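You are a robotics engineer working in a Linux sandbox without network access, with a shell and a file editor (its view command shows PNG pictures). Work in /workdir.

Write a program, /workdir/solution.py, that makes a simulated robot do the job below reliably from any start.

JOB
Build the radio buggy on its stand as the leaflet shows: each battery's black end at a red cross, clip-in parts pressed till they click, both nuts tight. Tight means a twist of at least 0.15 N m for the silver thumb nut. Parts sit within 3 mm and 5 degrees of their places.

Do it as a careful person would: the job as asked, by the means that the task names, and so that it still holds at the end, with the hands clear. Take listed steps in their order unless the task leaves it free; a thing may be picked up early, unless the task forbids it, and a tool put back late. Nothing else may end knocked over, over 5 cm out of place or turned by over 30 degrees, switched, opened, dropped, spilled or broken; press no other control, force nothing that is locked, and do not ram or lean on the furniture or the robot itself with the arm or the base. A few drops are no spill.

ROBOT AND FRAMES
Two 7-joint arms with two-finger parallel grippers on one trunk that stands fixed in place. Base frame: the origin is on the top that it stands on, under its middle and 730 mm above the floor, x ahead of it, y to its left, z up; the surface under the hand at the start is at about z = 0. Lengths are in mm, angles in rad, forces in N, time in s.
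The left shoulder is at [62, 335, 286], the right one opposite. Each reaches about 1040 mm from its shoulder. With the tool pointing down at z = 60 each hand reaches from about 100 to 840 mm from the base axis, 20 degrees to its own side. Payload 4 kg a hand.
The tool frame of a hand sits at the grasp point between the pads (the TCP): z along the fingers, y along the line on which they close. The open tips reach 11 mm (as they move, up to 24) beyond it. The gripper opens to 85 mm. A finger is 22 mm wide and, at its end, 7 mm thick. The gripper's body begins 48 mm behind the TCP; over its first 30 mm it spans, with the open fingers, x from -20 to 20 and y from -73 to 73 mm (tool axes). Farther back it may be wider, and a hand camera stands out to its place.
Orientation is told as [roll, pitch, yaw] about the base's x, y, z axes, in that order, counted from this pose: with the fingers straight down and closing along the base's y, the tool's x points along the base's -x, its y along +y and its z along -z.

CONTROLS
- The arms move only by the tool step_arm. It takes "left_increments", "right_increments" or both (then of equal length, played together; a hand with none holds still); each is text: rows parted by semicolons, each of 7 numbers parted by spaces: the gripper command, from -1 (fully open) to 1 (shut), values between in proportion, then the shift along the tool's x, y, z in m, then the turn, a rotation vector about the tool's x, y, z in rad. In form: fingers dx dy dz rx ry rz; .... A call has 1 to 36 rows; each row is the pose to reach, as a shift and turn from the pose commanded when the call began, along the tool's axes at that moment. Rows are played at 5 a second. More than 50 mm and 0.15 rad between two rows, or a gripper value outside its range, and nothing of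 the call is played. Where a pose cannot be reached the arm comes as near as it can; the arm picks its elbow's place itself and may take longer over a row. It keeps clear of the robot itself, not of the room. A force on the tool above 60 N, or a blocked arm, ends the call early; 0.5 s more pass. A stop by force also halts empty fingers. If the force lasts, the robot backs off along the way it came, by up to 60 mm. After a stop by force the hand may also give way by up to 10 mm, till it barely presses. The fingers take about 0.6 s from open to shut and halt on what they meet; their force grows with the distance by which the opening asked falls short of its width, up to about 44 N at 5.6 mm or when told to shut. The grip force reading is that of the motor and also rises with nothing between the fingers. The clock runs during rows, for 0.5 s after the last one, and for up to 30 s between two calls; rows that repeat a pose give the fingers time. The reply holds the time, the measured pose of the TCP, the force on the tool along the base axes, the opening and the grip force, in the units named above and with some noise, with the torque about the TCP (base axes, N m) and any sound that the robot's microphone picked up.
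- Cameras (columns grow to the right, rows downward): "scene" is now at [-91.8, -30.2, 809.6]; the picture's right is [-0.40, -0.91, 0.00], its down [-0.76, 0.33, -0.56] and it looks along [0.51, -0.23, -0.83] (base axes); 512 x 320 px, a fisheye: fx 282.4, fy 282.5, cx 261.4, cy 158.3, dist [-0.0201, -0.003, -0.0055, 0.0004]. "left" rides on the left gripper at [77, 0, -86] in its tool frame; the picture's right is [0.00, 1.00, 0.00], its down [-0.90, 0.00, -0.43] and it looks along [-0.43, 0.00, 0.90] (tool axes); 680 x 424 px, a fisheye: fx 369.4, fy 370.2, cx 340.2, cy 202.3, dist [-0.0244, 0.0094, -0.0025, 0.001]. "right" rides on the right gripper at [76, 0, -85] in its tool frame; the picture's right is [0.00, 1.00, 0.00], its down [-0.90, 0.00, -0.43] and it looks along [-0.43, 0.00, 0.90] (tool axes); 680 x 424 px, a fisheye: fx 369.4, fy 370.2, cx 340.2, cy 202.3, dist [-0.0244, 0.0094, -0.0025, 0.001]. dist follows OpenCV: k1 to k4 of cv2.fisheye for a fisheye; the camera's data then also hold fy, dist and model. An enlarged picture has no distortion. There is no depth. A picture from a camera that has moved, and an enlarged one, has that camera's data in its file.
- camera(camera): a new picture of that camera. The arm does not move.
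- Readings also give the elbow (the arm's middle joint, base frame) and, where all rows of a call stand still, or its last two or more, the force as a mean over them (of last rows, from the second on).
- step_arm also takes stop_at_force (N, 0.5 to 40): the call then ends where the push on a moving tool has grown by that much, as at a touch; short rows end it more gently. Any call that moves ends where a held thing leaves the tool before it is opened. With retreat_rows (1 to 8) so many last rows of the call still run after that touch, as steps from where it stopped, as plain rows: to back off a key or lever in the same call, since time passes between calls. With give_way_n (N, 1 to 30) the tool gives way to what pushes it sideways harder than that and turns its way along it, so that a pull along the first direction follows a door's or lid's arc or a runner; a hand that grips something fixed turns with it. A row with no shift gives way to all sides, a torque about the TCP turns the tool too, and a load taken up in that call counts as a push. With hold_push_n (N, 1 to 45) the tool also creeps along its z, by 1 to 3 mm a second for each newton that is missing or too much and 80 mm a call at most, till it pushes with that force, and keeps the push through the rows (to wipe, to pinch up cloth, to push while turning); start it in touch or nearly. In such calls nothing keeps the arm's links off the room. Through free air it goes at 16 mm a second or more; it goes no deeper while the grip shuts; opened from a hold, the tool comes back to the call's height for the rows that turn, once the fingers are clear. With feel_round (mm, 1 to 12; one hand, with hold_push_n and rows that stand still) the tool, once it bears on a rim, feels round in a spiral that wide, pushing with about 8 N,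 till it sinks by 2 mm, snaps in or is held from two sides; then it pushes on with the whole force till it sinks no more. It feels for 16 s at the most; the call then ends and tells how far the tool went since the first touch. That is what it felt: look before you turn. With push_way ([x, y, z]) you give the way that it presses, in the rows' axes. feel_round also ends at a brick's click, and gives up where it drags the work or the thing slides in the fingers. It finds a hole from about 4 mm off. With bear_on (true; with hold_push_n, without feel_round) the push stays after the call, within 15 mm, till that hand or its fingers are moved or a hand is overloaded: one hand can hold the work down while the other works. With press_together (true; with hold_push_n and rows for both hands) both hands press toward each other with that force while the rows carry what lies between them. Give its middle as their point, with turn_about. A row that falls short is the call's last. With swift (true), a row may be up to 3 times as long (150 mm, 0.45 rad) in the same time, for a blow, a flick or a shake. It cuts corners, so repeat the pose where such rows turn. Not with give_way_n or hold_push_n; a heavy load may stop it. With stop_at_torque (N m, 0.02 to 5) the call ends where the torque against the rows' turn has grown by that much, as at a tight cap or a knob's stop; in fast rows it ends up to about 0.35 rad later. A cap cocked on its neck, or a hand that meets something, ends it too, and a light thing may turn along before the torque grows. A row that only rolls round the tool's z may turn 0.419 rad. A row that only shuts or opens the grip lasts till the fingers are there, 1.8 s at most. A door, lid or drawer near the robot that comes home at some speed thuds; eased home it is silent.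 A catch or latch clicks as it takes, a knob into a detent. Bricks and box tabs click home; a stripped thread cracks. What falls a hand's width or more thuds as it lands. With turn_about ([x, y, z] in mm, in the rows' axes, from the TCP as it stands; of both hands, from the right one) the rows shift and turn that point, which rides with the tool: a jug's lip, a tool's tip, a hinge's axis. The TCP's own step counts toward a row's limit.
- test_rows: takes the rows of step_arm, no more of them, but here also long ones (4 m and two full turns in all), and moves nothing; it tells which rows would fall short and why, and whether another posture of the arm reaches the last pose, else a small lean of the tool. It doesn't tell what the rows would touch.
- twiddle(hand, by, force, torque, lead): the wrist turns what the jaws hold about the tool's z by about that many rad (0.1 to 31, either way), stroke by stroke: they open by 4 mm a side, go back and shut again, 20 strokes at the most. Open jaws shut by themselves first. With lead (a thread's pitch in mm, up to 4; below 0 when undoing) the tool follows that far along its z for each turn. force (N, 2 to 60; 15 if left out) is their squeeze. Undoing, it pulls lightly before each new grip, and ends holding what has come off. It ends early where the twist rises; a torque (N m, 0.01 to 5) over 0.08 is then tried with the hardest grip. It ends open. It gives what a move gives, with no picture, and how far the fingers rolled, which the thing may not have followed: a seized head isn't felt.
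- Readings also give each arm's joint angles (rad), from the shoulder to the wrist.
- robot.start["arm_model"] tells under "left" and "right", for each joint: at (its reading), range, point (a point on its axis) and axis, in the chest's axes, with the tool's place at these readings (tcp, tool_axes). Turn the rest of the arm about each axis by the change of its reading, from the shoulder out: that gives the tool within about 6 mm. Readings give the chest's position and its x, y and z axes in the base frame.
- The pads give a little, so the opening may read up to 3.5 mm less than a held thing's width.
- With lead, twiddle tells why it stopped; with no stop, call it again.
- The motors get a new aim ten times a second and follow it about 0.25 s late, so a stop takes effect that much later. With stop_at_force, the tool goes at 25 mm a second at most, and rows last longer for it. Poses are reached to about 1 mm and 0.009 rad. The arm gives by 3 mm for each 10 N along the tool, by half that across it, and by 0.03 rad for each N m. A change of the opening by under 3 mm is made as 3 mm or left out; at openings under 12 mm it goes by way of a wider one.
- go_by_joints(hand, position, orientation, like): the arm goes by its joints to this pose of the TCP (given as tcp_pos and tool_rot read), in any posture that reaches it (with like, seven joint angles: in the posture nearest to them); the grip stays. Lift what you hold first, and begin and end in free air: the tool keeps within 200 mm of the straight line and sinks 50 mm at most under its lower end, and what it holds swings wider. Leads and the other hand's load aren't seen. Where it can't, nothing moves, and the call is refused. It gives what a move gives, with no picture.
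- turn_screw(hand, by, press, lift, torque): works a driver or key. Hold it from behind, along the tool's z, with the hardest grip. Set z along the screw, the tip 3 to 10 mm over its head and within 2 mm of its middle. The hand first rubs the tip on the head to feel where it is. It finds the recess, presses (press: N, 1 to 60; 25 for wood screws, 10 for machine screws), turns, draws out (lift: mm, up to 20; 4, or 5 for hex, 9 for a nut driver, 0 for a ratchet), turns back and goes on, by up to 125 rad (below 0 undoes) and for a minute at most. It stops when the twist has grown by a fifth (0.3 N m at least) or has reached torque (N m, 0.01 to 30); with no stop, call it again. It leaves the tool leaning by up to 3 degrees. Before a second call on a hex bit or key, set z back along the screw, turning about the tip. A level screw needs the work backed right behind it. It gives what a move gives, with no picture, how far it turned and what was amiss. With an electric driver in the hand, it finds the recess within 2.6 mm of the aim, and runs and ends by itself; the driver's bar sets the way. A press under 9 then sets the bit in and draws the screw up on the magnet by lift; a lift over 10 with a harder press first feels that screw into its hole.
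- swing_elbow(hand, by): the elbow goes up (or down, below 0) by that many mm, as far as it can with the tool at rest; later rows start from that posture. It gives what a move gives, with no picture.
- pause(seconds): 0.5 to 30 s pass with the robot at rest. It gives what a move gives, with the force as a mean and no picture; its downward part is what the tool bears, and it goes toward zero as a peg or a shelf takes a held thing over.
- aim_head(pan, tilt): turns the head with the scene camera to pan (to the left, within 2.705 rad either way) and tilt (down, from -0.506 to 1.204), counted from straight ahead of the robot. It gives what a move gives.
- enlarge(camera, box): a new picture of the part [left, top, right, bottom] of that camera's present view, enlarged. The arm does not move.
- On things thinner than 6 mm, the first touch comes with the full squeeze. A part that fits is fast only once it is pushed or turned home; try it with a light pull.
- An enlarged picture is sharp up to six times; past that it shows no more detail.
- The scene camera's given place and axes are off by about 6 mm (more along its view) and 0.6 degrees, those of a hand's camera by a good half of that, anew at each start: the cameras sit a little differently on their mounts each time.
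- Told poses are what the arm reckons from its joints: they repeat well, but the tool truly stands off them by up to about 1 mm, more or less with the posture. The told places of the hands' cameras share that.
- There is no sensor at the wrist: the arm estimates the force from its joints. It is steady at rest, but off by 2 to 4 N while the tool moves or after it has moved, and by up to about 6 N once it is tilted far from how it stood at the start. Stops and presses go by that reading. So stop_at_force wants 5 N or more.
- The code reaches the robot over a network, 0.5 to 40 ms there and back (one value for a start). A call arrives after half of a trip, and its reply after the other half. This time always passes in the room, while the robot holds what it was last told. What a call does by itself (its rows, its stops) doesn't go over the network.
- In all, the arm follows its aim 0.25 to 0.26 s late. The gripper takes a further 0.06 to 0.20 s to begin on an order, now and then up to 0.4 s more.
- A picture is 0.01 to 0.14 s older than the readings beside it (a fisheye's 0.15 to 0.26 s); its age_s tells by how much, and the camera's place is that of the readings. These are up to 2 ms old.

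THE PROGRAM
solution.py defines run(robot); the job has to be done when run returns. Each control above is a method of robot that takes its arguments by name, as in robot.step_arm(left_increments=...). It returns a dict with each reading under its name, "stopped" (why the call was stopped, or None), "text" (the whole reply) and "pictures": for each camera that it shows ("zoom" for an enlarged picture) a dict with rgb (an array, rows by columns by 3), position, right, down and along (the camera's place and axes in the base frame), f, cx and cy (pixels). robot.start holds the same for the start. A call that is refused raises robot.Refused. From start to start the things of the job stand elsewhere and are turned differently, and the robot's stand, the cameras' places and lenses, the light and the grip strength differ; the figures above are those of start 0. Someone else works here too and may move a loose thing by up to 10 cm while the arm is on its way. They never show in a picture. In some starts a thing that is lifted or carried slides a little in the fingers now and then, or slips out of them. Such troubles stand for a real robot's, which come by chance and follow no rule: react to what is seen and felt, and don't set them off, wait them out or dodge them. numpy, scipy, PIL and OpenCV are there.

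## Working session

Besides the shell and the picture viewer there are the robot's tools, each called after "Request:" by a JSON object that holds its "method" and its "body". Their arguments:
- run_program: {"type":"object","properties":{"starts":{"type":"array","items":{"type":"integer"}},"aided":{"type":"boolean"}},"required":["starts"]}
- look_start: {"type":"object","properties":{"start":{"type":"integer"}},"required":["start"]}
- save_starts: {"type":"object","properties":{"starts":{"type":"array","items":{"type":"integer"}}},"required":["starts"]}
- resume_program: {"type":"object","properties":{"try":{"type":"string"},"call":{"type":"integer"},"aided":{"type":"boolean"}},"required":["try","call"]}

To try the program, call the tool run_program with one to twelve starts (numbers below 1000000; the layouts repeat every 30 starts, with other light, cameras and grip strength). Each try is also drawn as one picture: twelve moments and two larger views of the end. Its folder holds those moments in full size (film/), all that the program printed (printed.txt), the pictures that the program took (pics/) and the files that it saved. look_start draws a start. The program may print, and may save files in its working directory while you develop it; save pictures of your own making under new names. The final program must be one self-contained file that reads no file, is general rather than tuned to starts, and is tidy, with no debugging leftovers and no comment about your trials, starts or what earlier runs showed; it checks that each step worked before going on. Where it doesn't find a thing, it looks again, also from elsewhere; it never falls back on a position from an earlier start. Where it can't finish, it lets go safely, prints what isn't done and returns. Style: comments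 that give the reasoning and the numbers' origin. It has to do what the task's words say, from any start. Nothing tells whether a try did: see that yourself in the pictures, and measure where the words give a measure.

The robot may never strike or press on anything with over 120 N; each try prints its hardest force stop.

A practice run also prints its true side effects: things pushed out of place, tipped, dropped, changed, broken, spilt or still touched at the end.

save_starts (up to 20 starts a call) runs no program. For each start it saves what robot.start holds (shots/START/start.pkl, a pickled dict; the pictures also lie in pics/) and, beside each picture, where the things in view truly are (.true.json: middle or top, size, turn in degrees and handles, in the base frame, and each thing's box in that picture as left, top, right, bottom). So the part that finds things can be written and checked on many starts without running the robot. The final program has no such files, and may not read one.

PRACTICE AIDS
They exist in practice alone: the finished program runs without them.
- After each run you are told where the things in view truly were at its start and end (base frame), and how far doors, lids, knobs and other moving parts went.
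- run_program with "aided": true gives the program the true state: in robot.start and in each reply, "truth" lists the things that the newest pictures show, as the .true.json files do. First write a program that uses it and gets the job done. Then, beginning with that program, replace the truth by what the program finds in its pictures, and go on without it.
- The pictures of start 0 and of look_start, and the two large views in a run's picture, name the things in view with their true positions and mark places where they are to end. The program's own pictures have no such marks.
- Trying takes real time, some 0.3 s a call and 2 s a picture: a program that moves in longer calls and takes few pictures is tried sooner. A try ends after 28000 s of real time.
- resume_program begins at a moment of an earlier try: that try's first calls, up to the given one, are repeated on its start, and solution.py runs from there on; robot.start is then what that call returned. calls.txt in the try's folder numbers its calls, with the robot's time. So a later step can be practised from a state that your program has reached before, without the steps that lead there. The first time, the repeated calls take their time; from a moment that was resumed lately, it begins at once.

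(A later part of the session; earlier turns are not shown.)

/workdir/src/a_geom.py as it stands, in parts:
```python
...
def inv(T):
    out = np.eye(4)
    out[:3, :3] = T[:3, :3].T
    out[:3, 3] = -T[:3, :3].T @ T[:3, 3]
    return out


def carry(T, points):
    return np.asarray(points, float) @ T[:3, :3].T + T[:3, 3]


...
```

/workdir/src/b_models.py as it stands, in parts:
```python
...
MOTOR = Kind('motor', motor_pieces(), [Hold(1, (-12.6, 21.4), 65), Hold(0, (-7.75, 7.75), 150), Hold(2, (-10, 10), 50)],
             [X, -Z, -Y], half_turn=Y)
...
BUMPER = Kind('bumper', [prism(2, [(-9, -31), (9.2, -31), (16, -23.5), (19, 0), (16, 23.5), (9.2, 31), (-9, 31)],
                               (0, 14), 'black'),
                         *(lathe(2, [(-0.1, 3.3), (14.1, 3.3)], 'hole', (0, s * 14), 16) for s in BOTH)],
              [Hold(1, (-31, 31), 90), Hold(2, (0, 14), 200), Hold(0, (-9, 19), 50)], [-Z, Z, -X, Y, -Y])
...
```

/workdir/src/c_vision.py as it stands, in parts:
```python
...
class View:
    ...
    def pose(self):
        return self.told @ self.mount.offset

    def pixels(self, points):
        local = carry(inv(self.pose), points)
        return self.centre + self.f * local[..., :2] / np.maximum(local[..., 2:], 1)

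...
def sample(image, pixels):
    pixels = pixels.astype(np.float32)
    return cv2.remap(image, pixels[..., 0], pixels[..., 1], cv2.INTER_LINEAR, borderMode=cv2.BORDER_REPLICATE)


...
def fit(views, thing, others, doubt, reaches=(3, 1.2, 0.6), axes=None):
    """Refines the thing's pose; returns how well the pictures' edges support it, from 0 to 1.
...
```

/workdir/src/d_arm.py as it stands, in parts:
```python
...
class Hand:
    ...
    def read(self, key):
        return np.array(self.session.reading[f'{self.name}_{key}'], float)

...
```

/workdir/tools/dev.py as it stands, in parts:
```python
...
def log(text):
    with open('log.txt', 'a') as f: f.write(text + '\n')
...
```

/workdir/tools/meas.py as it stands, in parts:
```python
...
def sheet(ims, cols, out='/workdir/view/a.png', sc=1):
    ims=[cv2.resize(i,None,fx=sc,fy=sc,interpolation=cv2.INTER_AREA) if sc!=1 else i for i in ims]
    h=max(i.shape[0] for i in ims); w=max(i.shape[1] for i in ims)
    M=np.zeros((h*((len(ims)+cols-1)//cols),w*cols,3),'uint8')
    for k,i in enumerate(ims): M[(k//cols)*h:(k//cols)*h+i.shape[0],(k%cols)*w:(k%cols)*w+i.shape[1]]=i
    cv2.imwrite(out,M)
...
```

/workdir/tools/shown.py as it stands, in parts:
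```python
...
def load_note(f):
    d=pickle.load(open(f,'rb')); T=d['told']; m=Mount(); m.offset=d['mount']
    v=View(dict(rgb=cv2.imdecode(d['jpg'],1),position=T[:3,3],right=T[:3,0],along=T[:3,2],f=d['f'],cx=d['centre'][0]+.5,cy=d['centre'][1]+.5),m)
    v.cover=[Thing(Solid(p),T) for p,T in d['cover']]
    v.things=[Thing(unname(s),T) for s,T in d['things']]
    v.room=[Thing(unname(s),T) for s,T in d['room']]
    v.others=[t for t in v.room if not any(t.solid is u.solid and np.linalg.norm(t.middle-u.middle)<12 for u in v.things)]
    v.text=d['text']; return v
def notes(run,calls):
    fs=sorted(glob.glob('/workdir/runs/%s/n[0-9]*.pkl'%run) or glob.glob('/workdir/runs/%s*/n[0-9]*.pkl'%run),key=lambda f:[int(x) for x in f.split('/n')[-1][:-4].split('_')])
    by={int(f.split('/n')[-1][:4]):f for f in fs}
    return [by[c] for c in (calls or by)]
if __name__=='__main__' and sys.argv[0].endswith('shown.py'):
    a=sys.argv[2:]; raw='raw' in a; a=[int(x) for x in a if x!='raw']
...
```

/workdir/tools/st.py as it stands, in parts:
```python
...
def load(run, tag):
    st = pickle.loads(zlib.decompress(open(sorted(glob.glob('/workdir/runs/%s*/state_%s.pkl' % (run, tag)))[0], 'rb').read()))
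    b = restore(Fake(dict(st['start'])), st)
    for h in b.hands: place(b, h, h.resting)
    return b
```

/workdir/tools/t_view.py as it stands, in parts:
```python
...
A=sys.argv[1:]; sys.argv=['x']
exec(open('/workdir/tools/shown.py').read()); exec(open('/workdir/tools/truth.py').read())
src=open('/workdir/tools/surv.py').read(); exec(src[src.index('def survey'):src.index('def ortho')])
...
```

```bash
cd /workdir; python3 tools/shown.py 043_start31 152 157 164 169 176 194 raw; cp view/a.png view/b.png; awk '/CHECKPOINT 9/{exit} /CHECKPOINT 8/{p=1} p{print}' runs/043_start77/log.txt | grep -v -E "went (left|right)|calibrate" | sed -e 's/  */ /g; s/\[ /[/g; s/ \]/]/g' | cut -c1-170 | tail -60; awk '/CHECKPOINT 1/{exit} /CHECKPOINT 0/{p=1} p{print}' runs/035_start18/log.txt | grep -v -E "went (left|right)|calibrate" | sed -e 's/  */ /g; s/\[ /[/g; s/ \]/]/g' | cut -c1-170 | tail -18
```

```text
CHECKPOINT 8 call 510 cpu 494 mem 656
 515 1428.3 inspect bumper bumper(-47,-339,6)1.00
 515 1428.3 plan bumper right 4.96 False 0.52 0.52 1
 518 1453.5 approach 0.92 0.96 0.01 0.04
 521 1458.0 grasp False 62.00 62 [0.51 0.44 0.32] [-2.3 -2.5 0.]
 523 1459.1 in hand [0.74 0.68 0.69 0.7] [0. 0. 0.] [0. 0. 0.]
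 529 1474.7 <go_by_joints> stopped (right hand): the held thing left the tool; the commanded pose is now the measured one
 529 1474.7 TROUBLE bumper stopped (right hand): the held thing left the tool; the commanded pose is now the measured one
 535 1488.9 search [194.93 124.06 0.] 749 bumper(189,119,14)0.98
 537 1494.3 inspect bumper bumper(188,119,13)0.92
 537 1494.3 study bumper(188,119,13)0.92
 539 1505.0 study+
 539 1505.0 settle level bumper(188,119,14)0.92
 539 1505.0 plan bumper right 2.17 True 0.52 1.05 1
 547 1523.0 approach 0.98 2.13 0.01 6.06
 550 1527.9 grasp False 62.00 62 [0.18 -0.21 -0.17] [0.2 -2.3 0.3]
 552 1529.0 in hand [0.73 0.95 0.95 0.95] [-0.03 0.09 0.75] [-0.12 0.37 -0.24]
 558 1542.1 in hand [0.49 0.85 0.84 0.76] [0.85 0.25 0.45] [-0.04 0.76 -0.09]
 558 1542.1 buggy 0.71 [1.89 0.07 0.88] 0.00
 558 1542.1 line up [-0.59 1.5 16.39] [-0.67 0.01 0.29]
 560 1545.1 <step_arm> stopped in row 4 (right hand): the force on the tool changed by as much as was asked; the commanded pose now lies on the row's line, as far along a
 560 1545.1 down True [-0.09 -0.1 10.79] [-1.3 -4.3 1.2]
 562 1546.1 in hand [0.87 0.91 0.87 0.58] [0. 0. 0.] [0. 0. -0.]
 562 1546.1 buggy 0.67 [1.25 -0.24 0.53] 0.15
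 562 1546.1 line up [0.21 0.97 18.57] [-0.36 -0.05 -0.4]
 564 1549.0 <step_arm> stopped in row 4 (right hand): the force on the tool changed by as much as was asked; the commanded pose now lies on the row's line, as far along a
 564 1549.0 down True [-0.59 -0.03 11.37] [-1.4 -3.3 -1.7]
 565 1552.7 <step_arm> the right tool went since the first touch: [-0.4, 1.8, -12.5] | stopped in row 6 (right hand): it sank and bears again, or is held from two sides; 
 565 1552.7 felt round [-0.89 2.27 -1.33] [-0.5 -4.7 1.3]
 569 1556.5 buggy 0.72 [0.15 -0.47 0.27] -0.28
 569 1556.5 placed 0.93 [-0.1 0.02 -1.36] 0.51 1.20
 576 1572.4 pressed 27 [-0.05 -1.99 -0.43] [-2.2 11.4 28.3]
 578 1573.5 buggy 0.73 [0.68 -1.01 0.47] 0.47
 578 1573.5 placed 0.87 [-0.42 -0.21 -0.86] 0.86 1.20
 581 1577.9 <step_arm> stopped in row 8 (left hand): the force on the tool changed by as much as was asked; the commanded pose now lies on the row's line, as far along as
 582 1580.4 pressed 40 [-0.35 -0.49 -0.73] [-3.9 17.7 39.9]
 584 1581.5 buggy 0.72 [0.44 -1.1 -0.26] 0.39
 584 1581.5 placed 0.90 [-0.22 -0.07 -0.82] 0.88 1.20
 587 1586.0 <step_arm> stopped in row 8 (left hand): the force on the tool changed by as much as was asked; the commanded pose now lies on the row's line, as far along as
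 588 1588.5 pressed 40 [0.25 -0.59 -0.63] [-3.5 17.7 39.3]
 590 1589.6 buggy 0.72 [0.15 -0.53 -0.1] 0.23
 590 1589.6 placed 0.91 [-0.1 0.09 -1.09] 0.91 1.20
 109 328.1 down False [0.21 -0.1 0.85] [2.2 1.8 5.6]
 110 330.6 <step_arm> heard: snap
 110 330.6 pushed [0.41 -1. -2.45] [-0.3 5.2 25.7]
 112 333.6 <step_arm> heard: pop
 114 335.1 buggy 0.85 [0.73 -0.3 -0.29] 0.58
 114 335.1 placed 0.94 [0.24 0.09 0.11] 0.97 1.20
 118 343.1 <step_arm> stopped in row 8 (left hand): the force on the tool changed by as much as was asked; the commanded pose now lies on the row's line, as far along as 
 119 345.6 pressed 27 [2.46 -10.34 12.03] [1.1 4. 28.5]
 120 346.5 <step_arm> stopped in row 3 (left hand): the held thing left the tool; the commanded pose is now the measured one
 121 346.5 buggy 0.44 [-0.9 -1.51 -0.] 0.28
 121 346.5 placed 0.75 [-0.63 0.97 1.55] 0.82 1.20
 125 351.6 <step_arm> stopped in row 7 (left hand): the force on the tool changed by as much as was asked; the commanded pose now lies on the row's line, as far along as 
 126 354.2 <step_arm> heard: snap
 126 354.2 pressed 40 [0.76 -4.04 0.03] [-3.5 4.1 38.7]
 127 355.1 <step_arm> stops so far: 1, the hardest at 60 N | stopped in row 2 (left hand): the force on the tool passed its limit at 60 N (the readings are from after the
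 128 355.1 buggy 0.82 [0.41 -0.35 0.05] -0.01
 128 355.1 placed 0.96 [-0.18 0.22 0.01] 0.96 0
 129 356.4 <pause> stops so far: 1, the hardest at 60 N
```

View /workdir/view/b.png

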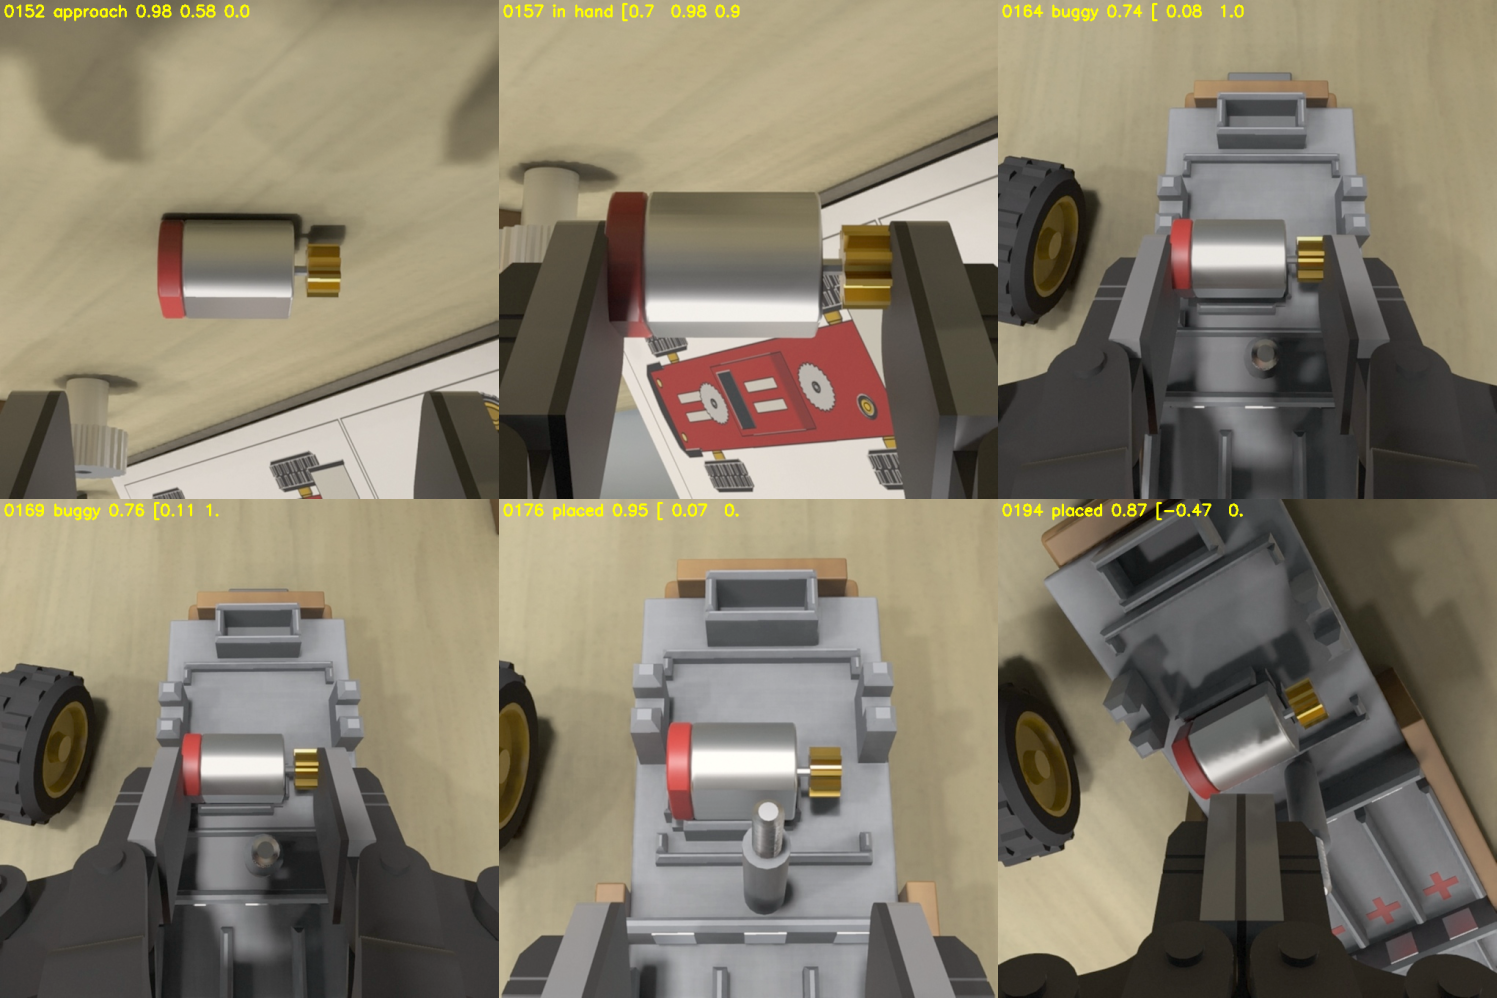

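```bash
cd /workdir; grep -E "^ *56[0-9] " runs/043_start77/log.txt | cut -c1-420 | tail -8; python3 tools/shown.py 043_start77 537 547 552 562 569 590 ; grep -n "^BUMPER" -B0 -A8 src/b_models.py; grep -n "heard" -B6 -A6 src/d_arm.py
```

```text
 562 1546.1  buggy 0.67 [ 1.25 -0.24  0.53] 0.15
 562 1546.1  line up [ 0.21  0.97 18.57] [-0.36 -0.05 -0.4 ]
 564 1549.0    <step_arm> stopped in row 4 (right hand): the force on the tool changed by as much as was asked; the commanded pose now lies on the row's line, as far along as the tool got
 564 1549.0  down True [-0.59 -0.03 11.37] [-1.4 -3.3 -1.7]
 565 1552.7    <step_arm> the right tool went since the first touch: [-0.4, 1.8, -12.5] | stopped in row 6 (right hand): it sank and bears again, or is held from two sides; the commanded pose is now the measured one
 565 1552.7  felt round [-0.89  2.27 -1.33] [-0.5 -4.7  1.3]
 569 1556.5  buggy 0.72 [ 0.15 -0.47  0.27] -0.28
 569 1556.5  placed 0.93 [-0.1   0.02 -1.36] 0.51 1.20
247:BUMPER = Kind('bumper', [prism(2, [(-9, -31), (9.2, -31), (16, -23.5), (19, 0), (16, 23.5), (9.2, 31), (-9, 31)],
248-                               (0, 14), 'black'),
249-                         *(lathe(2, [(-0.1, 3.3), (14.1, 3.3)], 'hole', (0, s * 14), 16) for s in BOTH)],
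250-              [Hold(1, (-31, 31), 90), Hold(2, (0, 14), 200), Hold(0, (-9, 19), 50)], [-Z, Z, -X, Y, -Y])
251-RECEIVER = Kind('receiver', [box((-12, 12), (-18, 18), (0, 17), 'purple'),
252-                             box((-8, 8), (-14, 14), (17, 17.2), 'white')],
253-                [Hold(1, (-18, 18), 180), Hold(0, (-12, 12), 180), Hold(2, (0, 17), 180)], [-Z, X, Y, Z], half_turn=Z)
254-BODY = Kind('body', body_pieces(), [Hold(1, (-28, 28), 180)], [-Z, Z, Y, -Y])
255-# The nut's fluted sides mirror the table, so only edges tell it from a shadow.
94-    """The robot with its latest readings, and the sounds of clips: a snap as one takes, a pop as it comes undone."""
95-
96-    def __init__(self, robot):
97-        self.robot, self.reading = robot, robot.start
98-        self.sounds = []
99-
100:    def heard(self, reply):
101:        for line in re.findall(r'heard: (.*)', reply.get('text', '')):
102-            self.sounds += re.findall(r'snap|pop', line)
103-        return reply
104-
105-    def call(self, control, **arguments):
106:        self.reading = self.heard(getattr(self.robot, control)(**arguments))
107-        return self.reading
108-
109-    def enlarge(self, camera, box_, mount=None):
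110:        reply = self.heard(self.robot.enlarge(camera=camera, box=[int(round(v)) for v in box_]))
111-        return View(reply['pictures']['zoom'], mount)
112-
113-
114-class Hand:
115-    """One arm with its gripper and camera."""
116-
```

View /workdir/view/a.png

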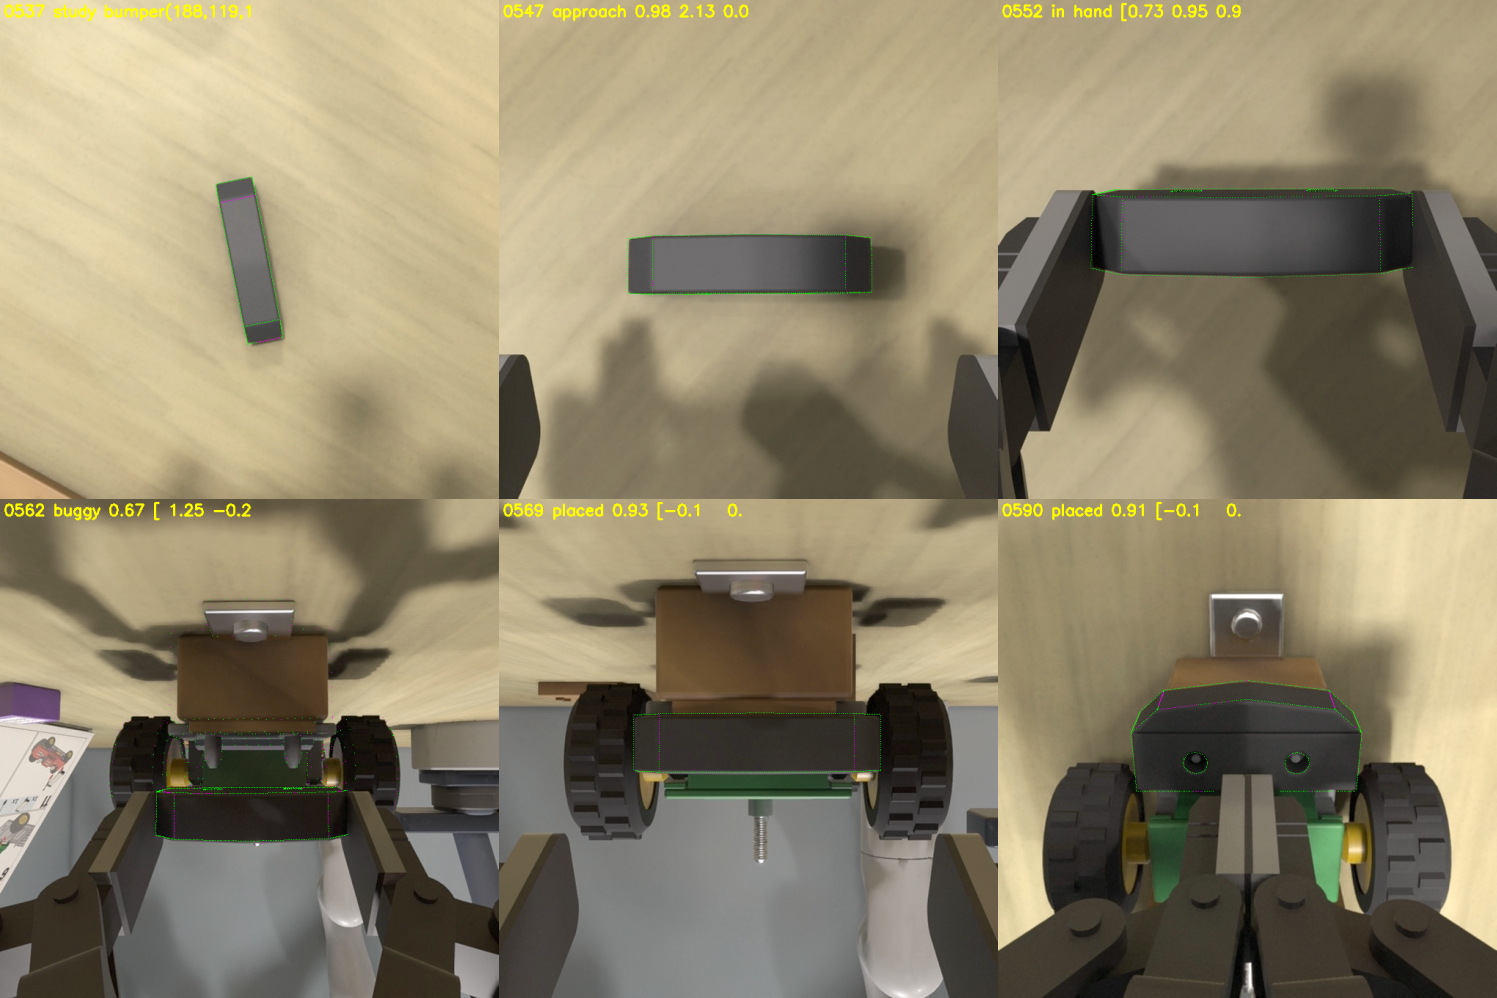

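```bash
cd /workdir; cat > /tmp/bump.py <<'E'
exec(open('/workdir/tools/shown.py').read().split("if __name__")[0])
ims=[];n=0
for run in sorted(glob.glob('/workdir/runs/04[0-4]_*')):
    got=[]
    for f in notes(run.split('/')[-1],[]):
        d=pickle.load(open(f,'rb'))
        if d['text'].startswith(('approach','placed','in hand')) and any(isinstance(s,str) and 'BUMPER' in s for s,_ in d['things']): got.append(f)
    for f in got[:1]+got[-1:]:
        v=load_note(f); t=[t for t in v.things if t.solid is BUMPER.solid][0]
        im=np.clip(255*(v.rgb[...,::-1]/255.*1.6)**0.55,0,255).astype('uint8')
        c=v.pixels(t.middle); r=int(42*v.f/np.linalg.norm(t.middle-v.pose[:3,3]))
        im=cv2.getRectSubPix(im,(2*r,int(1.4*r)),tuple(map(float,c))); im=cv2.resize(im,(300,210))
        cv2.putText(im,f[14:25]+' '+f.split('/n')[-1][:4]+v.text[:3],(2,14),0,0.5,(0,0,255),1); ims.append(im)
print(len(ims)); sheet(ims[:36],6)
E
OMP_NUM_THREADS=1 python3 /tmp/bump.py
```

```text
38
```

View /workdir/view/a.png

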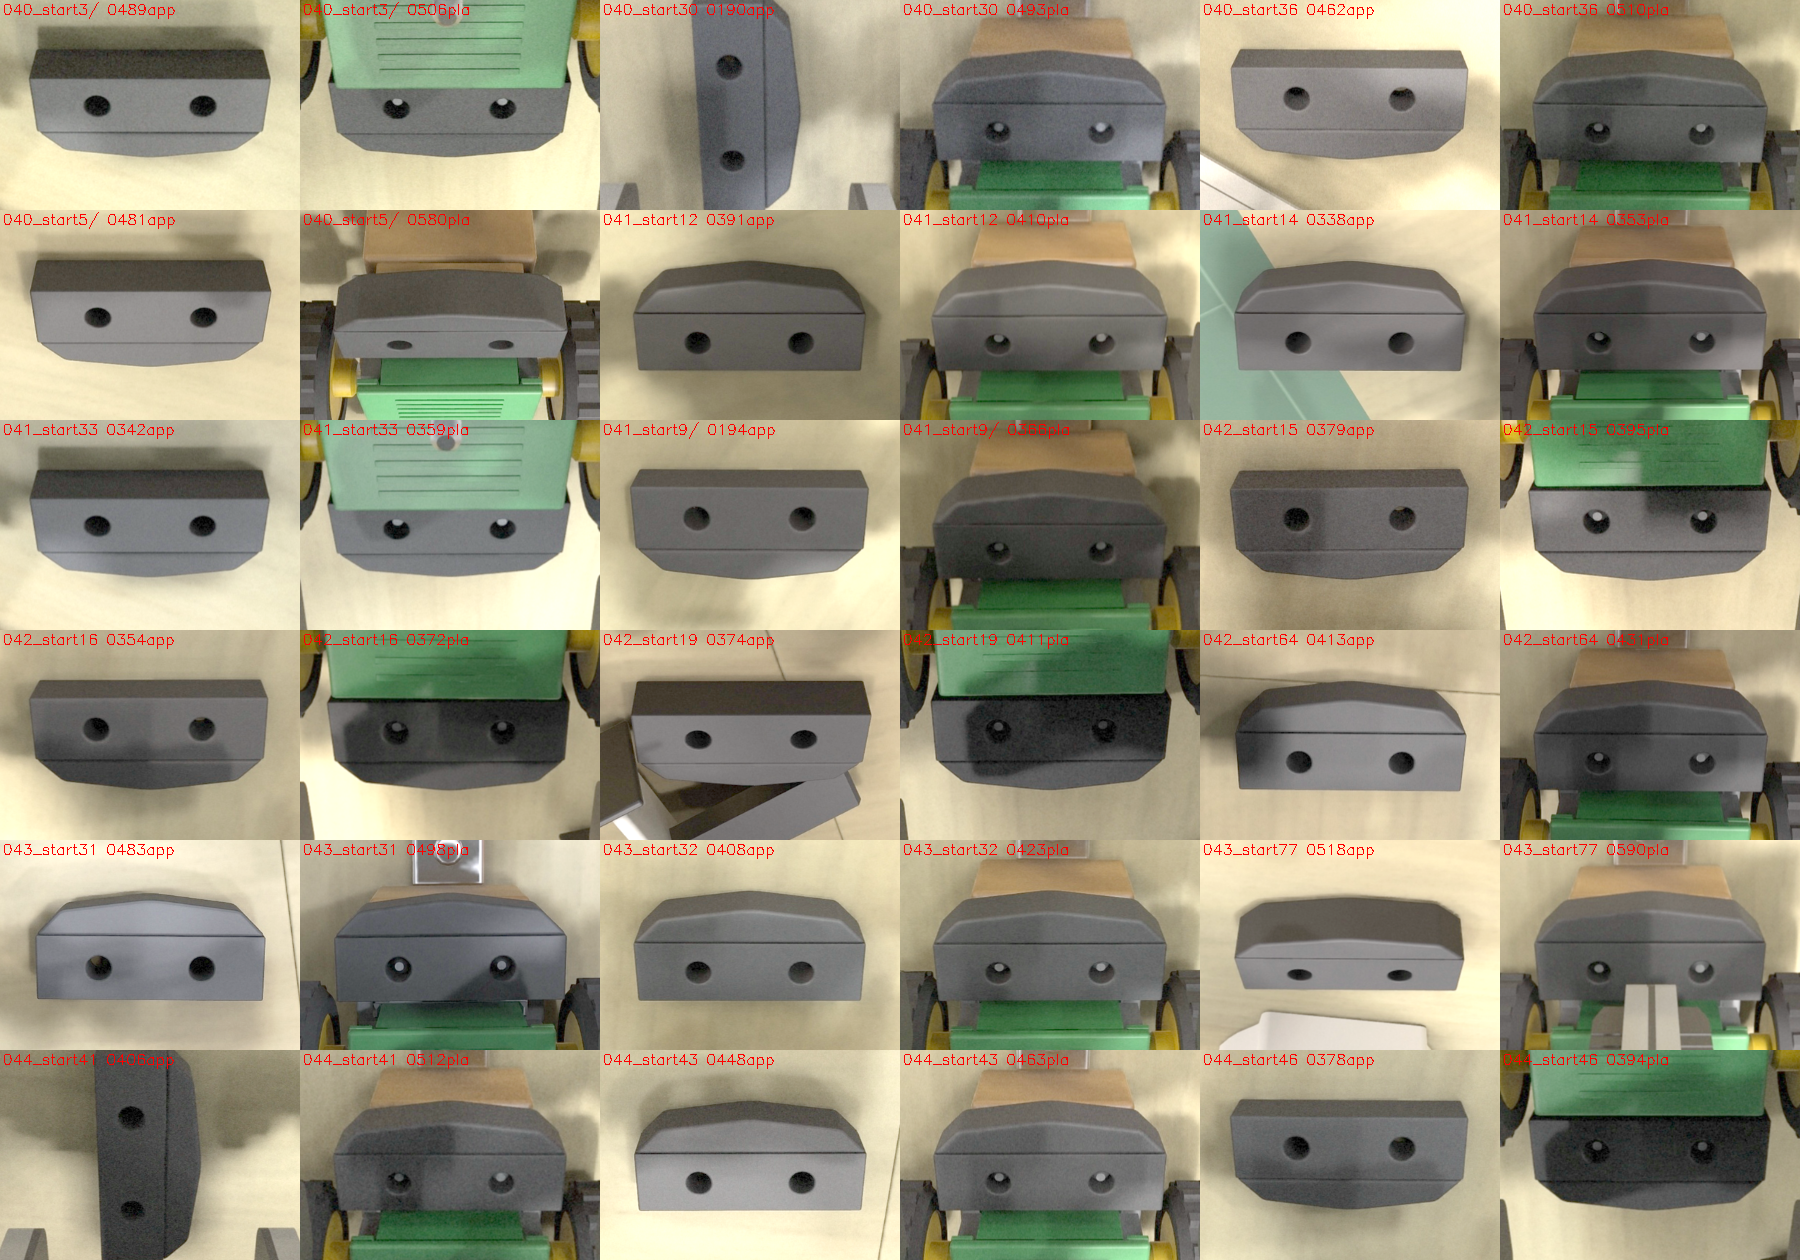

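```bash
cd /workdir; cat > /tmp/roll4.py <<'E'
exec(open('/workdir/tools/shown.py').read().split("if __name__")[0])
R=pickle.load(open('/tmp/roll2.pkl','rb'))
D=[]
for r in R:
    if r[1] not in('approach','in','placed','inspect','study','study+') or r[4]<0.6: continue
    v=load_note('/workdir/runs/'+r[0]); m=[t for t in v.things if t.solid is MOTOR.solid][0]
    others=v.others+[t for t in v.things if t is not m]
    fit([v],m,others,(1,1,1,0.003,0.003,0.003),(3,1.5,0.6))
    # rectified strip
    eye=carry(inv(m.pose),v.pose[:3,3]); d=np.hypot(eye[0],eye[2]); e=np.array([eye[0],0,eye[2]])/d; s=np.cross(Y,e)
    us=np.arange(-12,12.01,0.1); ys=np.arange(-12,12,0.5)
    # lines on the R=10 circle (or the tangent plane beyond it)
    h=np.sqrt(np.maximum(100-us**2,0))
    P=us[None,:,None]*s+h[None,:,None]*e+ys[:,None,None]*Y
    px=v.pixels(carry(m.pose,P))
    D.append(dict(name=r[0],kind=r[1],strip=sample(v.log,px),eye=eye,scale=v.f/np.linalg.norm(eye)))
pickle.dump(D,open('/tmp/roll4.pkl','wb')); print(len(D))
ims=[]
sel=[d for d in D if d['name'].startswith(('043_start31','044_start41','044_start46','044_start77','041_start12'))]
for d in sel:
    im=np.clip((np.exp(d['strip'])-6)[...,::-1]/255,0,1)**0.7*255
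    im=cv2.resize(im.astype('uint8'),(241,60)); im=np.vstack([np.zeros((22,241,3),'uint8'),im])
    eye=d['eye']; dd=np.hypot(eye[0],eye[2]); e=np.array([eye[0],0,eye[2]])/dd; s=np.cross(Y,e)
    for x in (-7.75,7.75):
        for z in (-6.32,6.32):
            p=np.array([x,0,z]); u=int(round((p@s+12)*10))
            if p@e>0: cv2.line(im,(u,14),(u,26),(0,255,0),1)
    cv2.putText(im,d['name'][:3]+d['name'][9:11]+' '+d['name'].split('/n')[1][:4]+d['kind']+' %.1f'%d['scale'],(2,11),0,0.42,(0,255,255),1); ims.append(np.pad(im,((0,3),(0,5),(0,0))))
sheet(ims,7)
E
OMP_NUM_THREADS=1 python3 /tmp/roll4.py
```

```text
442
```

View /workdir/view/a.png

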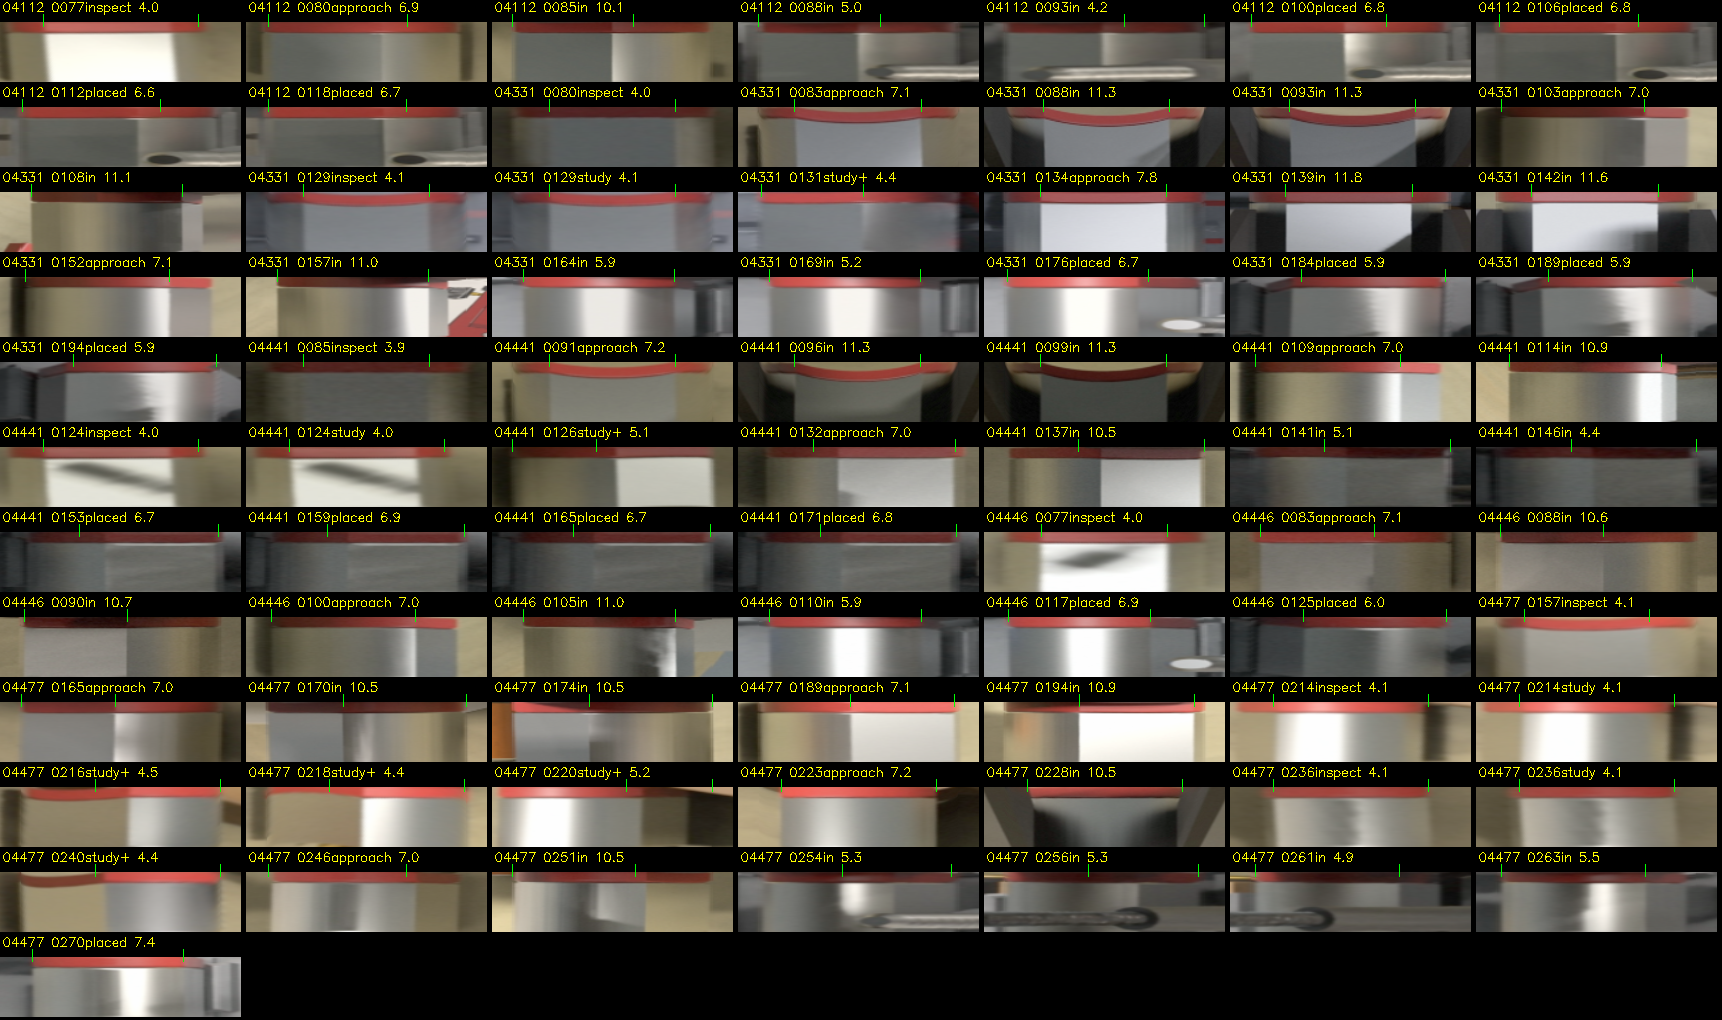

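```bash
cd /workdir; cat > /tmp/par.py <<'E'
exec(open('/workdir/tools/shown.py').read().split("if __name__")[0])
for run in sorted(glob.glob('/workdir/runs/0[234][0-9]_*')):
    try: L=open(run+'/log.txt').read()
    except OSError: continue
    seg=L.split('CHECKPOINT 1')[0]
    if 'plan motor' not in seg: continue
    out=[]
    for f in sorted(glob.glob(run+'/n[0-9]*.pkl'),key=lambda f:[int(x) for x in f.split('/n')[-1][:-4].split('_')])[:70]:
        d=pickle.load(open(f,'rb'))
        T=[T for s,T in d['things'] if isinstance(s,str) and 'MOTOR' in s]
        if T and d['text'].startswith(('inspect motor','approach','buggy','placed')):
            z=T[0][2,:3]; k=np.abs(z).argmax(); out.append(d['text'][0]+('+' if z[k]>0 else '-')+'xyz'[k])
            if d['text'].startswith('placed'): break
    print(run[14:],' '.join(out),'|',' '.join(re.findall(r'heard: (\w+)',seg)))
E
OMP_NUM_THREADS=1 python3 /tmp/par.py; python3 - <<'E'
import json,glob
for s in range(6):
    for f in glob.glob('/workdir/shots/%d/pics/*scene*.true.json'%s)[:1]:
        d=json.load(open(f)); d=d if isinstance(d,list) else d.get('things',d)
        print([t for t in d if 'motor' in str(t.get('name'))] if isinstance(d,list) else d.keys())
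E
```

```text
030_start1 i-x a-x a+x b+z b+z p+z | snap
030_start2 i-x a+x a+x a+x a+x a+x a+x i-x a+x b+z b+z p+z | snap
032_start1 i-x a-x i-x a+x a+x b+z b+z p+z | snap pop snap
032_start2 i-x a+x a+x b+z b+z p+z | snap
034_start10 i-x a-x a+x b+z b+z p+z | snap
034_start17 i-x a-x a+x b+z b+z p+z | snap
034_start4 i-x a-x a+x b+z b+z p+z | snap
034_start7 i-x a+x b+z b+z p+z | snap pop snap
035_start11 i-x a-x a+x b+z b+z p+z | snap pop snap
035_start18 i-x a+x a+x b+z b+z p+z | snap pop snap
035_start34 i-x a+x a+x a+x a+x a+x a+x i-x a+x a+x a+x a+x a+x a+x i-x a+x a+x a+x a+x a+x a+x i-x a+x a-x a+x a+x a+x a+x i-x a+x a+x a+x a+x a+x a+x i-x a+x a+x a+x a+x a+x a+x i-x a+x a+x a+x | 
035_start40 i-x a+x a+x b+z b+z p+z | snap
035_start47 i-x a-x a+x b+z b+z p+z | snap
035_start8 i-x a+x a+x b+z b+z p+z | snap
037_start13 i-x a+x a+x a-x b-z b+z p+z | snap
037_start38 i-x a+x a+x b+z b+z p+z | snap pop snap
037_start47 i-x a-x a+x i-x a-x b-z b+z p+z | snap
037_start48 i-x a+x a+x b+z b+z p+z | snap
040_start3  | snap pop snap
040_start30 i-x a+x a+x b+z b+z p+z | snap
040_start36 i-x a+x a+x a+x b+z b+z p+z | snap
040_start5 i-x a+x a+x b+z b+z p+z | snap
041_start12 i+z a-z b-z b-z b+z p+z | 
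041_start14 i-x a+x a+x b+z b+z p+z | snap
041_start33 i-x a+x b+z b+z b+z p+z | snap
041_start9 i-x a-x a+x b+z b+z b+z p+z | snap
042_start15 i-x a+x a+x b+z b+z p+z | snap
042_start16 i-x a+x a+x b+z b+z p+z | snap pop snap
042_start19 i-x a+x a+x b+z b+z b+z p+z | snap
042_start64 i-x a+x a+x b+z b+z p+z | snap
043_start31 i-x a-x a+x i+x a+x a+x b+z b+z b+z p+z | 
043_start32 i-x a-x a+x i-x a-x a+x b+z b+z p+z | snap
043_start41 i-x a-x a+x i+z a+z b+z b+z p+z | snap
043_start77 i-x a-x a+x b+z b+z p+z | snap
044_start41 i-x a-x a+x i+z a-z b-z b-z b+z p+z | 
044_start43 i-x a+x a+x a+x b+z b+z p+z | snap pop snap
044_start46 i-x a+x a+x b+z b+z p+z | snap pop snap
044_start77 i-x a-x a+x i+z a+z i+z a-z b-z b-z b-z b-z b+z p+z | thud snap
[{'name': 'toy motor', 'centre': [392.0, 183.0, 8.0], 'size': [15.0, 34.0, 20.0], 'yaw': -114.0, 'tilt': 90, 'foot_top_z': [0.0, 15.0], 'box': [138, 205, 149, 211]}]
[{'name': 'toy motor', 'centre': [236.0, 431.0, 8.0], 'size': [15.0, 34.0, 20.0], 'yaw': 20.0, 'tilt': 90, 'foot_top_z': [0.0, 15.0], 'box': [176, 204, 184, 214]}]
[{'name': 'toy motor', 'centre': [97.0, -107.0, 8.0], 'size': [15.0, 34.0, 20.0], 'yaw': 20.0, 'tilt': 90, 'foot_top_z': [0.0, 15.0], 'box': [241, 302, 253, 313]}]
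[{'name': 'toy motor', 'centre': [287.0, 290.0, 8.0], 'size': [15.0, 34.0, 20.0], 'yaw': -71.0, 'tilt': 90, 'foot_top_z': [0.0, 15.0], 'box': [177, 170, 188, 178]}]
[{'name': 'toy motor', 'centre': [174.0, -19.0, 8.0], 'size': [15.0, 34.0, 20.0], 'yaw': 22.0, 'tilt': 90, 'foot_top_z': [0.0, 15.0], 'box': [241, 304, 251, 317]}]
[{'name': 'toy motor', 'centre': [408.0, 324.0, 8.0], 'size': [15.0, 34.0, 20.0], 'yaw': -104.0, 'tilt': 90, 'foot_top_z': [0.0, 15.0], 'box': [128, 145, 139, 151]}]
```

```bash
cd /workdir; sed -n 160,269p src/b_models.py; grep -n "^def \|^class " src/e_room.py; cat tools/main_dev.py; grep -n "def restore" -A25 tools/*.py | head -50
```

```text
    """

    def __init__(self, axis, span, enough, within=(-np.inf, np.inf), squash=0, bite=0, firm=True):
        self.axis, self.span, self.enough, self.within = axis, span, enough, within
        self.squash, self.bite, self.firm = squash, bite, firm
        self.width = span[1] - span[0]
        self.gap = self.width - squash
        # The pads give by up to 3.5 mm; below this gap they are empty.
        self.least_gap = max(self.gap - 4, self.gap / 3)

    def patch(self, solid):
        """Points, one to the mm2, midway between the faces wherever both are there."""
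        across = [np.arange(solid.low[k] + 0.5, solid.high[k]) for k in range(3) if k != self.axis]
        grid = np.array(list(itertools.product(*across)))
        both = [solid.clearance(np.insert(grid, self.axis, end, axis=1)) < 0
                for end in (self.span[0] + 0.3, self.span[1] - 0.3)]
        points = np.insert(grid[both[0] & both[1]], self.axis, np.mean(self.span), axis=1)
        return points[(points[:, 2] >= self.within[0]) & (points[:, 2] <= self.within[1])]


class Kind:
    """A sort of part: its shape, how it can be held, how it can lie, and the turns that leave it the same.

    downs: the part's directions that can point down when it lies on the table, the usual one first.
    least_support: the share of its edges that a picture has to show before it is believed.
    family: a kind that it may be taken for from afar.
    """

    def __init__(self, name, pieces, holds, downs, half_turn=None, round_about=None, least_support=0.55, family=None):
        self.name, self.solid, self.holds, self.round_about = name, Solid(pieces), holds, round_about
        self.least_support, self.family = least_support, family or self
        self.twins = [np.eye(4)] if round_about is None else [turn(round_about * a) for a in STEPS]
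        if half_turn is not None:
            self.twins += [turn(half_turn * np.pi) @ twin for twin in self.twins]
        self.rests = [self.resting(unit(down)) for down in downs]
        self.lyings = [pose for rest in self.rests for pose in self.turned(rest)]

    def resting(self, down):
        """The pose on the table, with the middle over the origin."""
        pose = (swing(down, -Z) if down[2] < 0.99 else turn(X * np.pi)) @ shift(-self.solid.middle)
        return shift(-Z * carry(pose, self.solid.corners)[:, 2].min()) @ pose

    def turned(self, rest):
        """A resting pose turned round the vertical in steps, until it looks the same again."""
        twins = rest[:3, :3] @ np.array(self.twins)[:, :3, :3]
        poses = [turn(Z * yaw) @ rest for yaw in STEPS]
        new = itertools.takewhile(lambda pose: np.abs(twins - pose[:3, :3]).max((1, 2)).min() > 0.05, poses[1:])
        return [rest, *new]


class Part(Thing):
    """A loose part. support: how well the last picture's edges bore out its pose, from 0 to 1."""

    def __init__(self, kind, pose):
        super().__init__(kind.solid, pose)
        self.kind, self.support = kind, 0.0

    def rests_like(self, rest):
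        return any((self.pose @ twin)[2, :3] @ rest[2, :3] > 0.95 for twin in self.kind.twins)

    def overlaps(self, other):
        """Whether the two take up so much of the same room that they cannot both be there."""
        return any((a.clearance(carry(b.pose, b.solid.skin(4))) < 1.5).mean() > 0.25
                   for a, b in ((self, other), (other, self)))

    def pose_like(self, goal):
        """Of the poses that leave the part as it is, the one turned most like the goal."""
        pose = min((self.pose @ twin for twin in self.kind.twins), key=lambda pose: apart(pose, goal)[1])
        axis = self.kind.round_about
        return pose if axis is None else pose @ turn(axis * (rotvec(inv(pose) @ goal) @ axis))


MOTOR = Kind('motor', motor_pieces(), [Hold(1, (-12.6, 21.4), 65), Hold(0, (-7.75, 7.75), 150), Hold(2, (-10, 10), 50)],
             [X, -Z, -Y], half_turn=Y)
# A squeezed tyre takes the whole axle out of shape. Across the tread that does no harm; across its width it would.
AXLE_HOLDS = [Hold(0, (-23.5, 23.5), 80, squash=15.5)]
REAR_AXLE = Kind('rear axle', axle_pieces() + [lathe(1, [(9, 12.1), (15, 12.1)], 'white', sides=20)], AXLE_HOLDS,
                 [-Z, Y, -Y], round_about=Y)
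FRONT_AXLE = Kind('front axle', axle_pieces(), AXLE_HOLDS, [-Z, Y], half_turn=Z, round_about=Y, family=REAR_AXLE)
COVER = Kind('gearbox cover', cap_pieces(23, 29, 'blue'), [Hold(0, (-23, 23), 200), Hold(1, (-27, 27), 150)],
             [-Z, X, Z, Y, (0, 18.2, -6.9)], half_turn=Z)
CLAMP = Kind('axle clamp', cap_pieces(14, 23, 'green'), [Hold(0, (-14, 14), 180), Hold(1, (-27, 27), 60)],
             [-Z, X, Z, (0, 18.2, -6.9)], half_turn=Z)
BATTERY = Kind('battery', [lathe(0, [(-25, 6.3), (-24.3, 7)], 'steel'), lathe(0, [(23.3, 7), (24, 6.3)], 'steel'),
                           lathe(0, [(-24.3, 7), (9, 7)], 'orange'), lathe(0, [(9, 7), (23.3, 7)], 'black'),
                           lathe(0, [(24, 2.5), (25.2, 2.5)], 'steel', sides=12)],
               [Hold(1, (-7, 7), 60, bite=2.5), Hold(0, (-25, 25.2), 17, firm=False)], [-Z, -X], round_about=X)
BUMPER = Kind('bumper', [prism(2, [(-9, -31), (9.2, -31), (16, -23.5), (19, 0), (16, 23.5), (9.2, 31), (-9, 31)],
                               (0, 14), 'black'),
                         *(lathe(2, [(-0.1, 3.3), (14.1, 3.3)], 'hole', (0, s * 14), 16) for s in BOTH)],
              [Hold(1, (-31, 31), 90), Hold(2, (0, 14), 200), Hold(0, (-9, 19), 50)], [-Z, Z, -X, Y, -Y])
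RECEIVER = Kind('receiver', [box((-12, 12), (-18, 18), (0, 17), 'purple'),
                             box((-8, 8), (-14, 14), (17, 17.2), 'white')],
                [Hold(1, (-18, 18), 180), Hold(0, (-12, 12), 180), Hold(2, (0, 17), 180)], [-Z, X, Y, Z], half_turn=Z)
BODY = Kind('body', body_pieces(), [Hold(1, (-28, 28), 180)], [-Z, Z, Y, -Y])
# The nut's fluted sides mirror the table, so only edges tell it from a shadow.
# It is held by its top alone, as the cabin leaves the fingers no room further down.
NUT = Kind('thumb nut', [lathe(2, [(0, 6.5), (16, 6.5)], 'mirror'), lathe(2, [(16, 12.6), (27.8, 12.6)], 'mirror'),
                         lathe(2, [(27.8, 12.6), (28, 12.6)], 'silver'),
                         lathe(2, [(-0.1, 2.7), (28.1, 2.7)], 'hole', sides=16)],
           [Hold(1, (-12.6, 12.6), 28, (21, 28))], [-Z, X, Z, (16, 0, -6.3)], round_about=Z, least_support=0.72)
WING = Kind('wing', [box((-4, 4), (-10, 10), (0, 56), 'black'), box((-15.5, 15.5), (-42, 42), (56, 59.7), 'white'),
                     *(box((-16.5, 16.5), (s * 42, s * 44.2), (50.5, 66), 'black') for s in BOTH)],
            [Hold(1, (-10, 10), 100, (0, 50)), Hold(0, (-4, 4), 200, (0, 50)), Hold(1, (42, 44.2), 90, firm=False)],
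            [(50.5, 0, -12.5), X, Z], half_turn=Z)
AERIAL = Kind('aerial', [lathe(2, [(0, 1.5), (1, 2.2), (8, 2.2)], 'black', sides=12),
                         lathe(2, [(8, 5.9), (24, 5.9), (30, 2.5)], 'black', sides=16),
                         lathe(2, [(30, 1.45), (85, 1.45)], 'steel', sides=12),
                         lathe(2, [(82.5, 1.6), (84.5, 4), (88.5, 4), (91, 1.9)], 'yellow', sides=16)],
              [Hold(1, (-5.9, 5.9), 40)], [-Z, (76, 0, 1.9)], round_about=Z)
8:def hand_skin(gap, load):
13:class Room:
165:class Router:
257:def free_depth(tool, points, gaps, margin, most=20, table=True):
274:class Grip:
304:def grips(kind):
325:class Site:
368:class Plan:
381:def plan_moves(start, goal, hands, ways=None, window=0):
403:def obstacles(room, part):
409:def free_spots(room, part):
425:def has_room(room, part, pose):
431:def plan_stopover(start, goal):
454:def plan_next(room, part, goal, hand=None):
466:def plan_shove(room, part):

def run(robot):
    log(str([(k, resource.getrlimit(getattr(resource, k))) for k in ("RLIMIT_AS", "RLIMIT_CPU", "RLIMIT_DATA", "RLIMIT_FSIZE")])) if DBG else None
    try:
        if STATE is None:
            b = Builder(Counting(robot)); DEV.room = b.room
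            b.prepare()
            note('parts', len(b.room.parts))
            checkpoint(b, '0')
        else:
            b = restore(robot, STATE)
        for _ in range(COUNT):
            if b.steps:
                b.do_next(); checkpoint(b, str(15 - len(b.steps)))
        if COUNT and not b.steps: b.lookout.park(); print('built')
    except Exception:
        log(traceback.format_exc()); print(traceback.format_exc()[-150:])
tools/dev.py:61:def restore(robot, state):
tools/dev.py-62-    b = Builder(Counting(robot, state['start'])); b.session.reading = robot.start; DEV.calls = state['calls']; room = DEV.room = b.room
tools/dev.py-63-    for h, (m, gains, g, r) in zip(b.hands, state['hands']): h.mount.offset, h.mount.gains, h.asked_gap, h.resting = m, gains, g, r; h.aim = h.pose
tools/dev.py-64-    done = len(b.steps) - state['left']
tools/dev.py-65-    room.chassis = Thing(Solid(CHASSIS.pieces + [p for s in b.steps[:done] for p in moved(s.place, s.kind.solid.pieces)]) if done else CHASSIS, state['chassis'])
tools/dev.py-66-    del b.steps[:done]
tools/dev.py-67-    room.racks = [Thing(unname(s), p) for s, p in state['racks']]
tools/dev.py-68-    room.furniture += [Thing(unname(s), p) for s, p in state['furniture']]
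tools/dev.py-69-    room.parts = [Part(KINDS_BY_NAME[n], p) for n, p in state['parts']]
tools/dev.py-70-    room.table, b.last_seen = state['table'], state['last']
tools/dev.py-71-    return b
```

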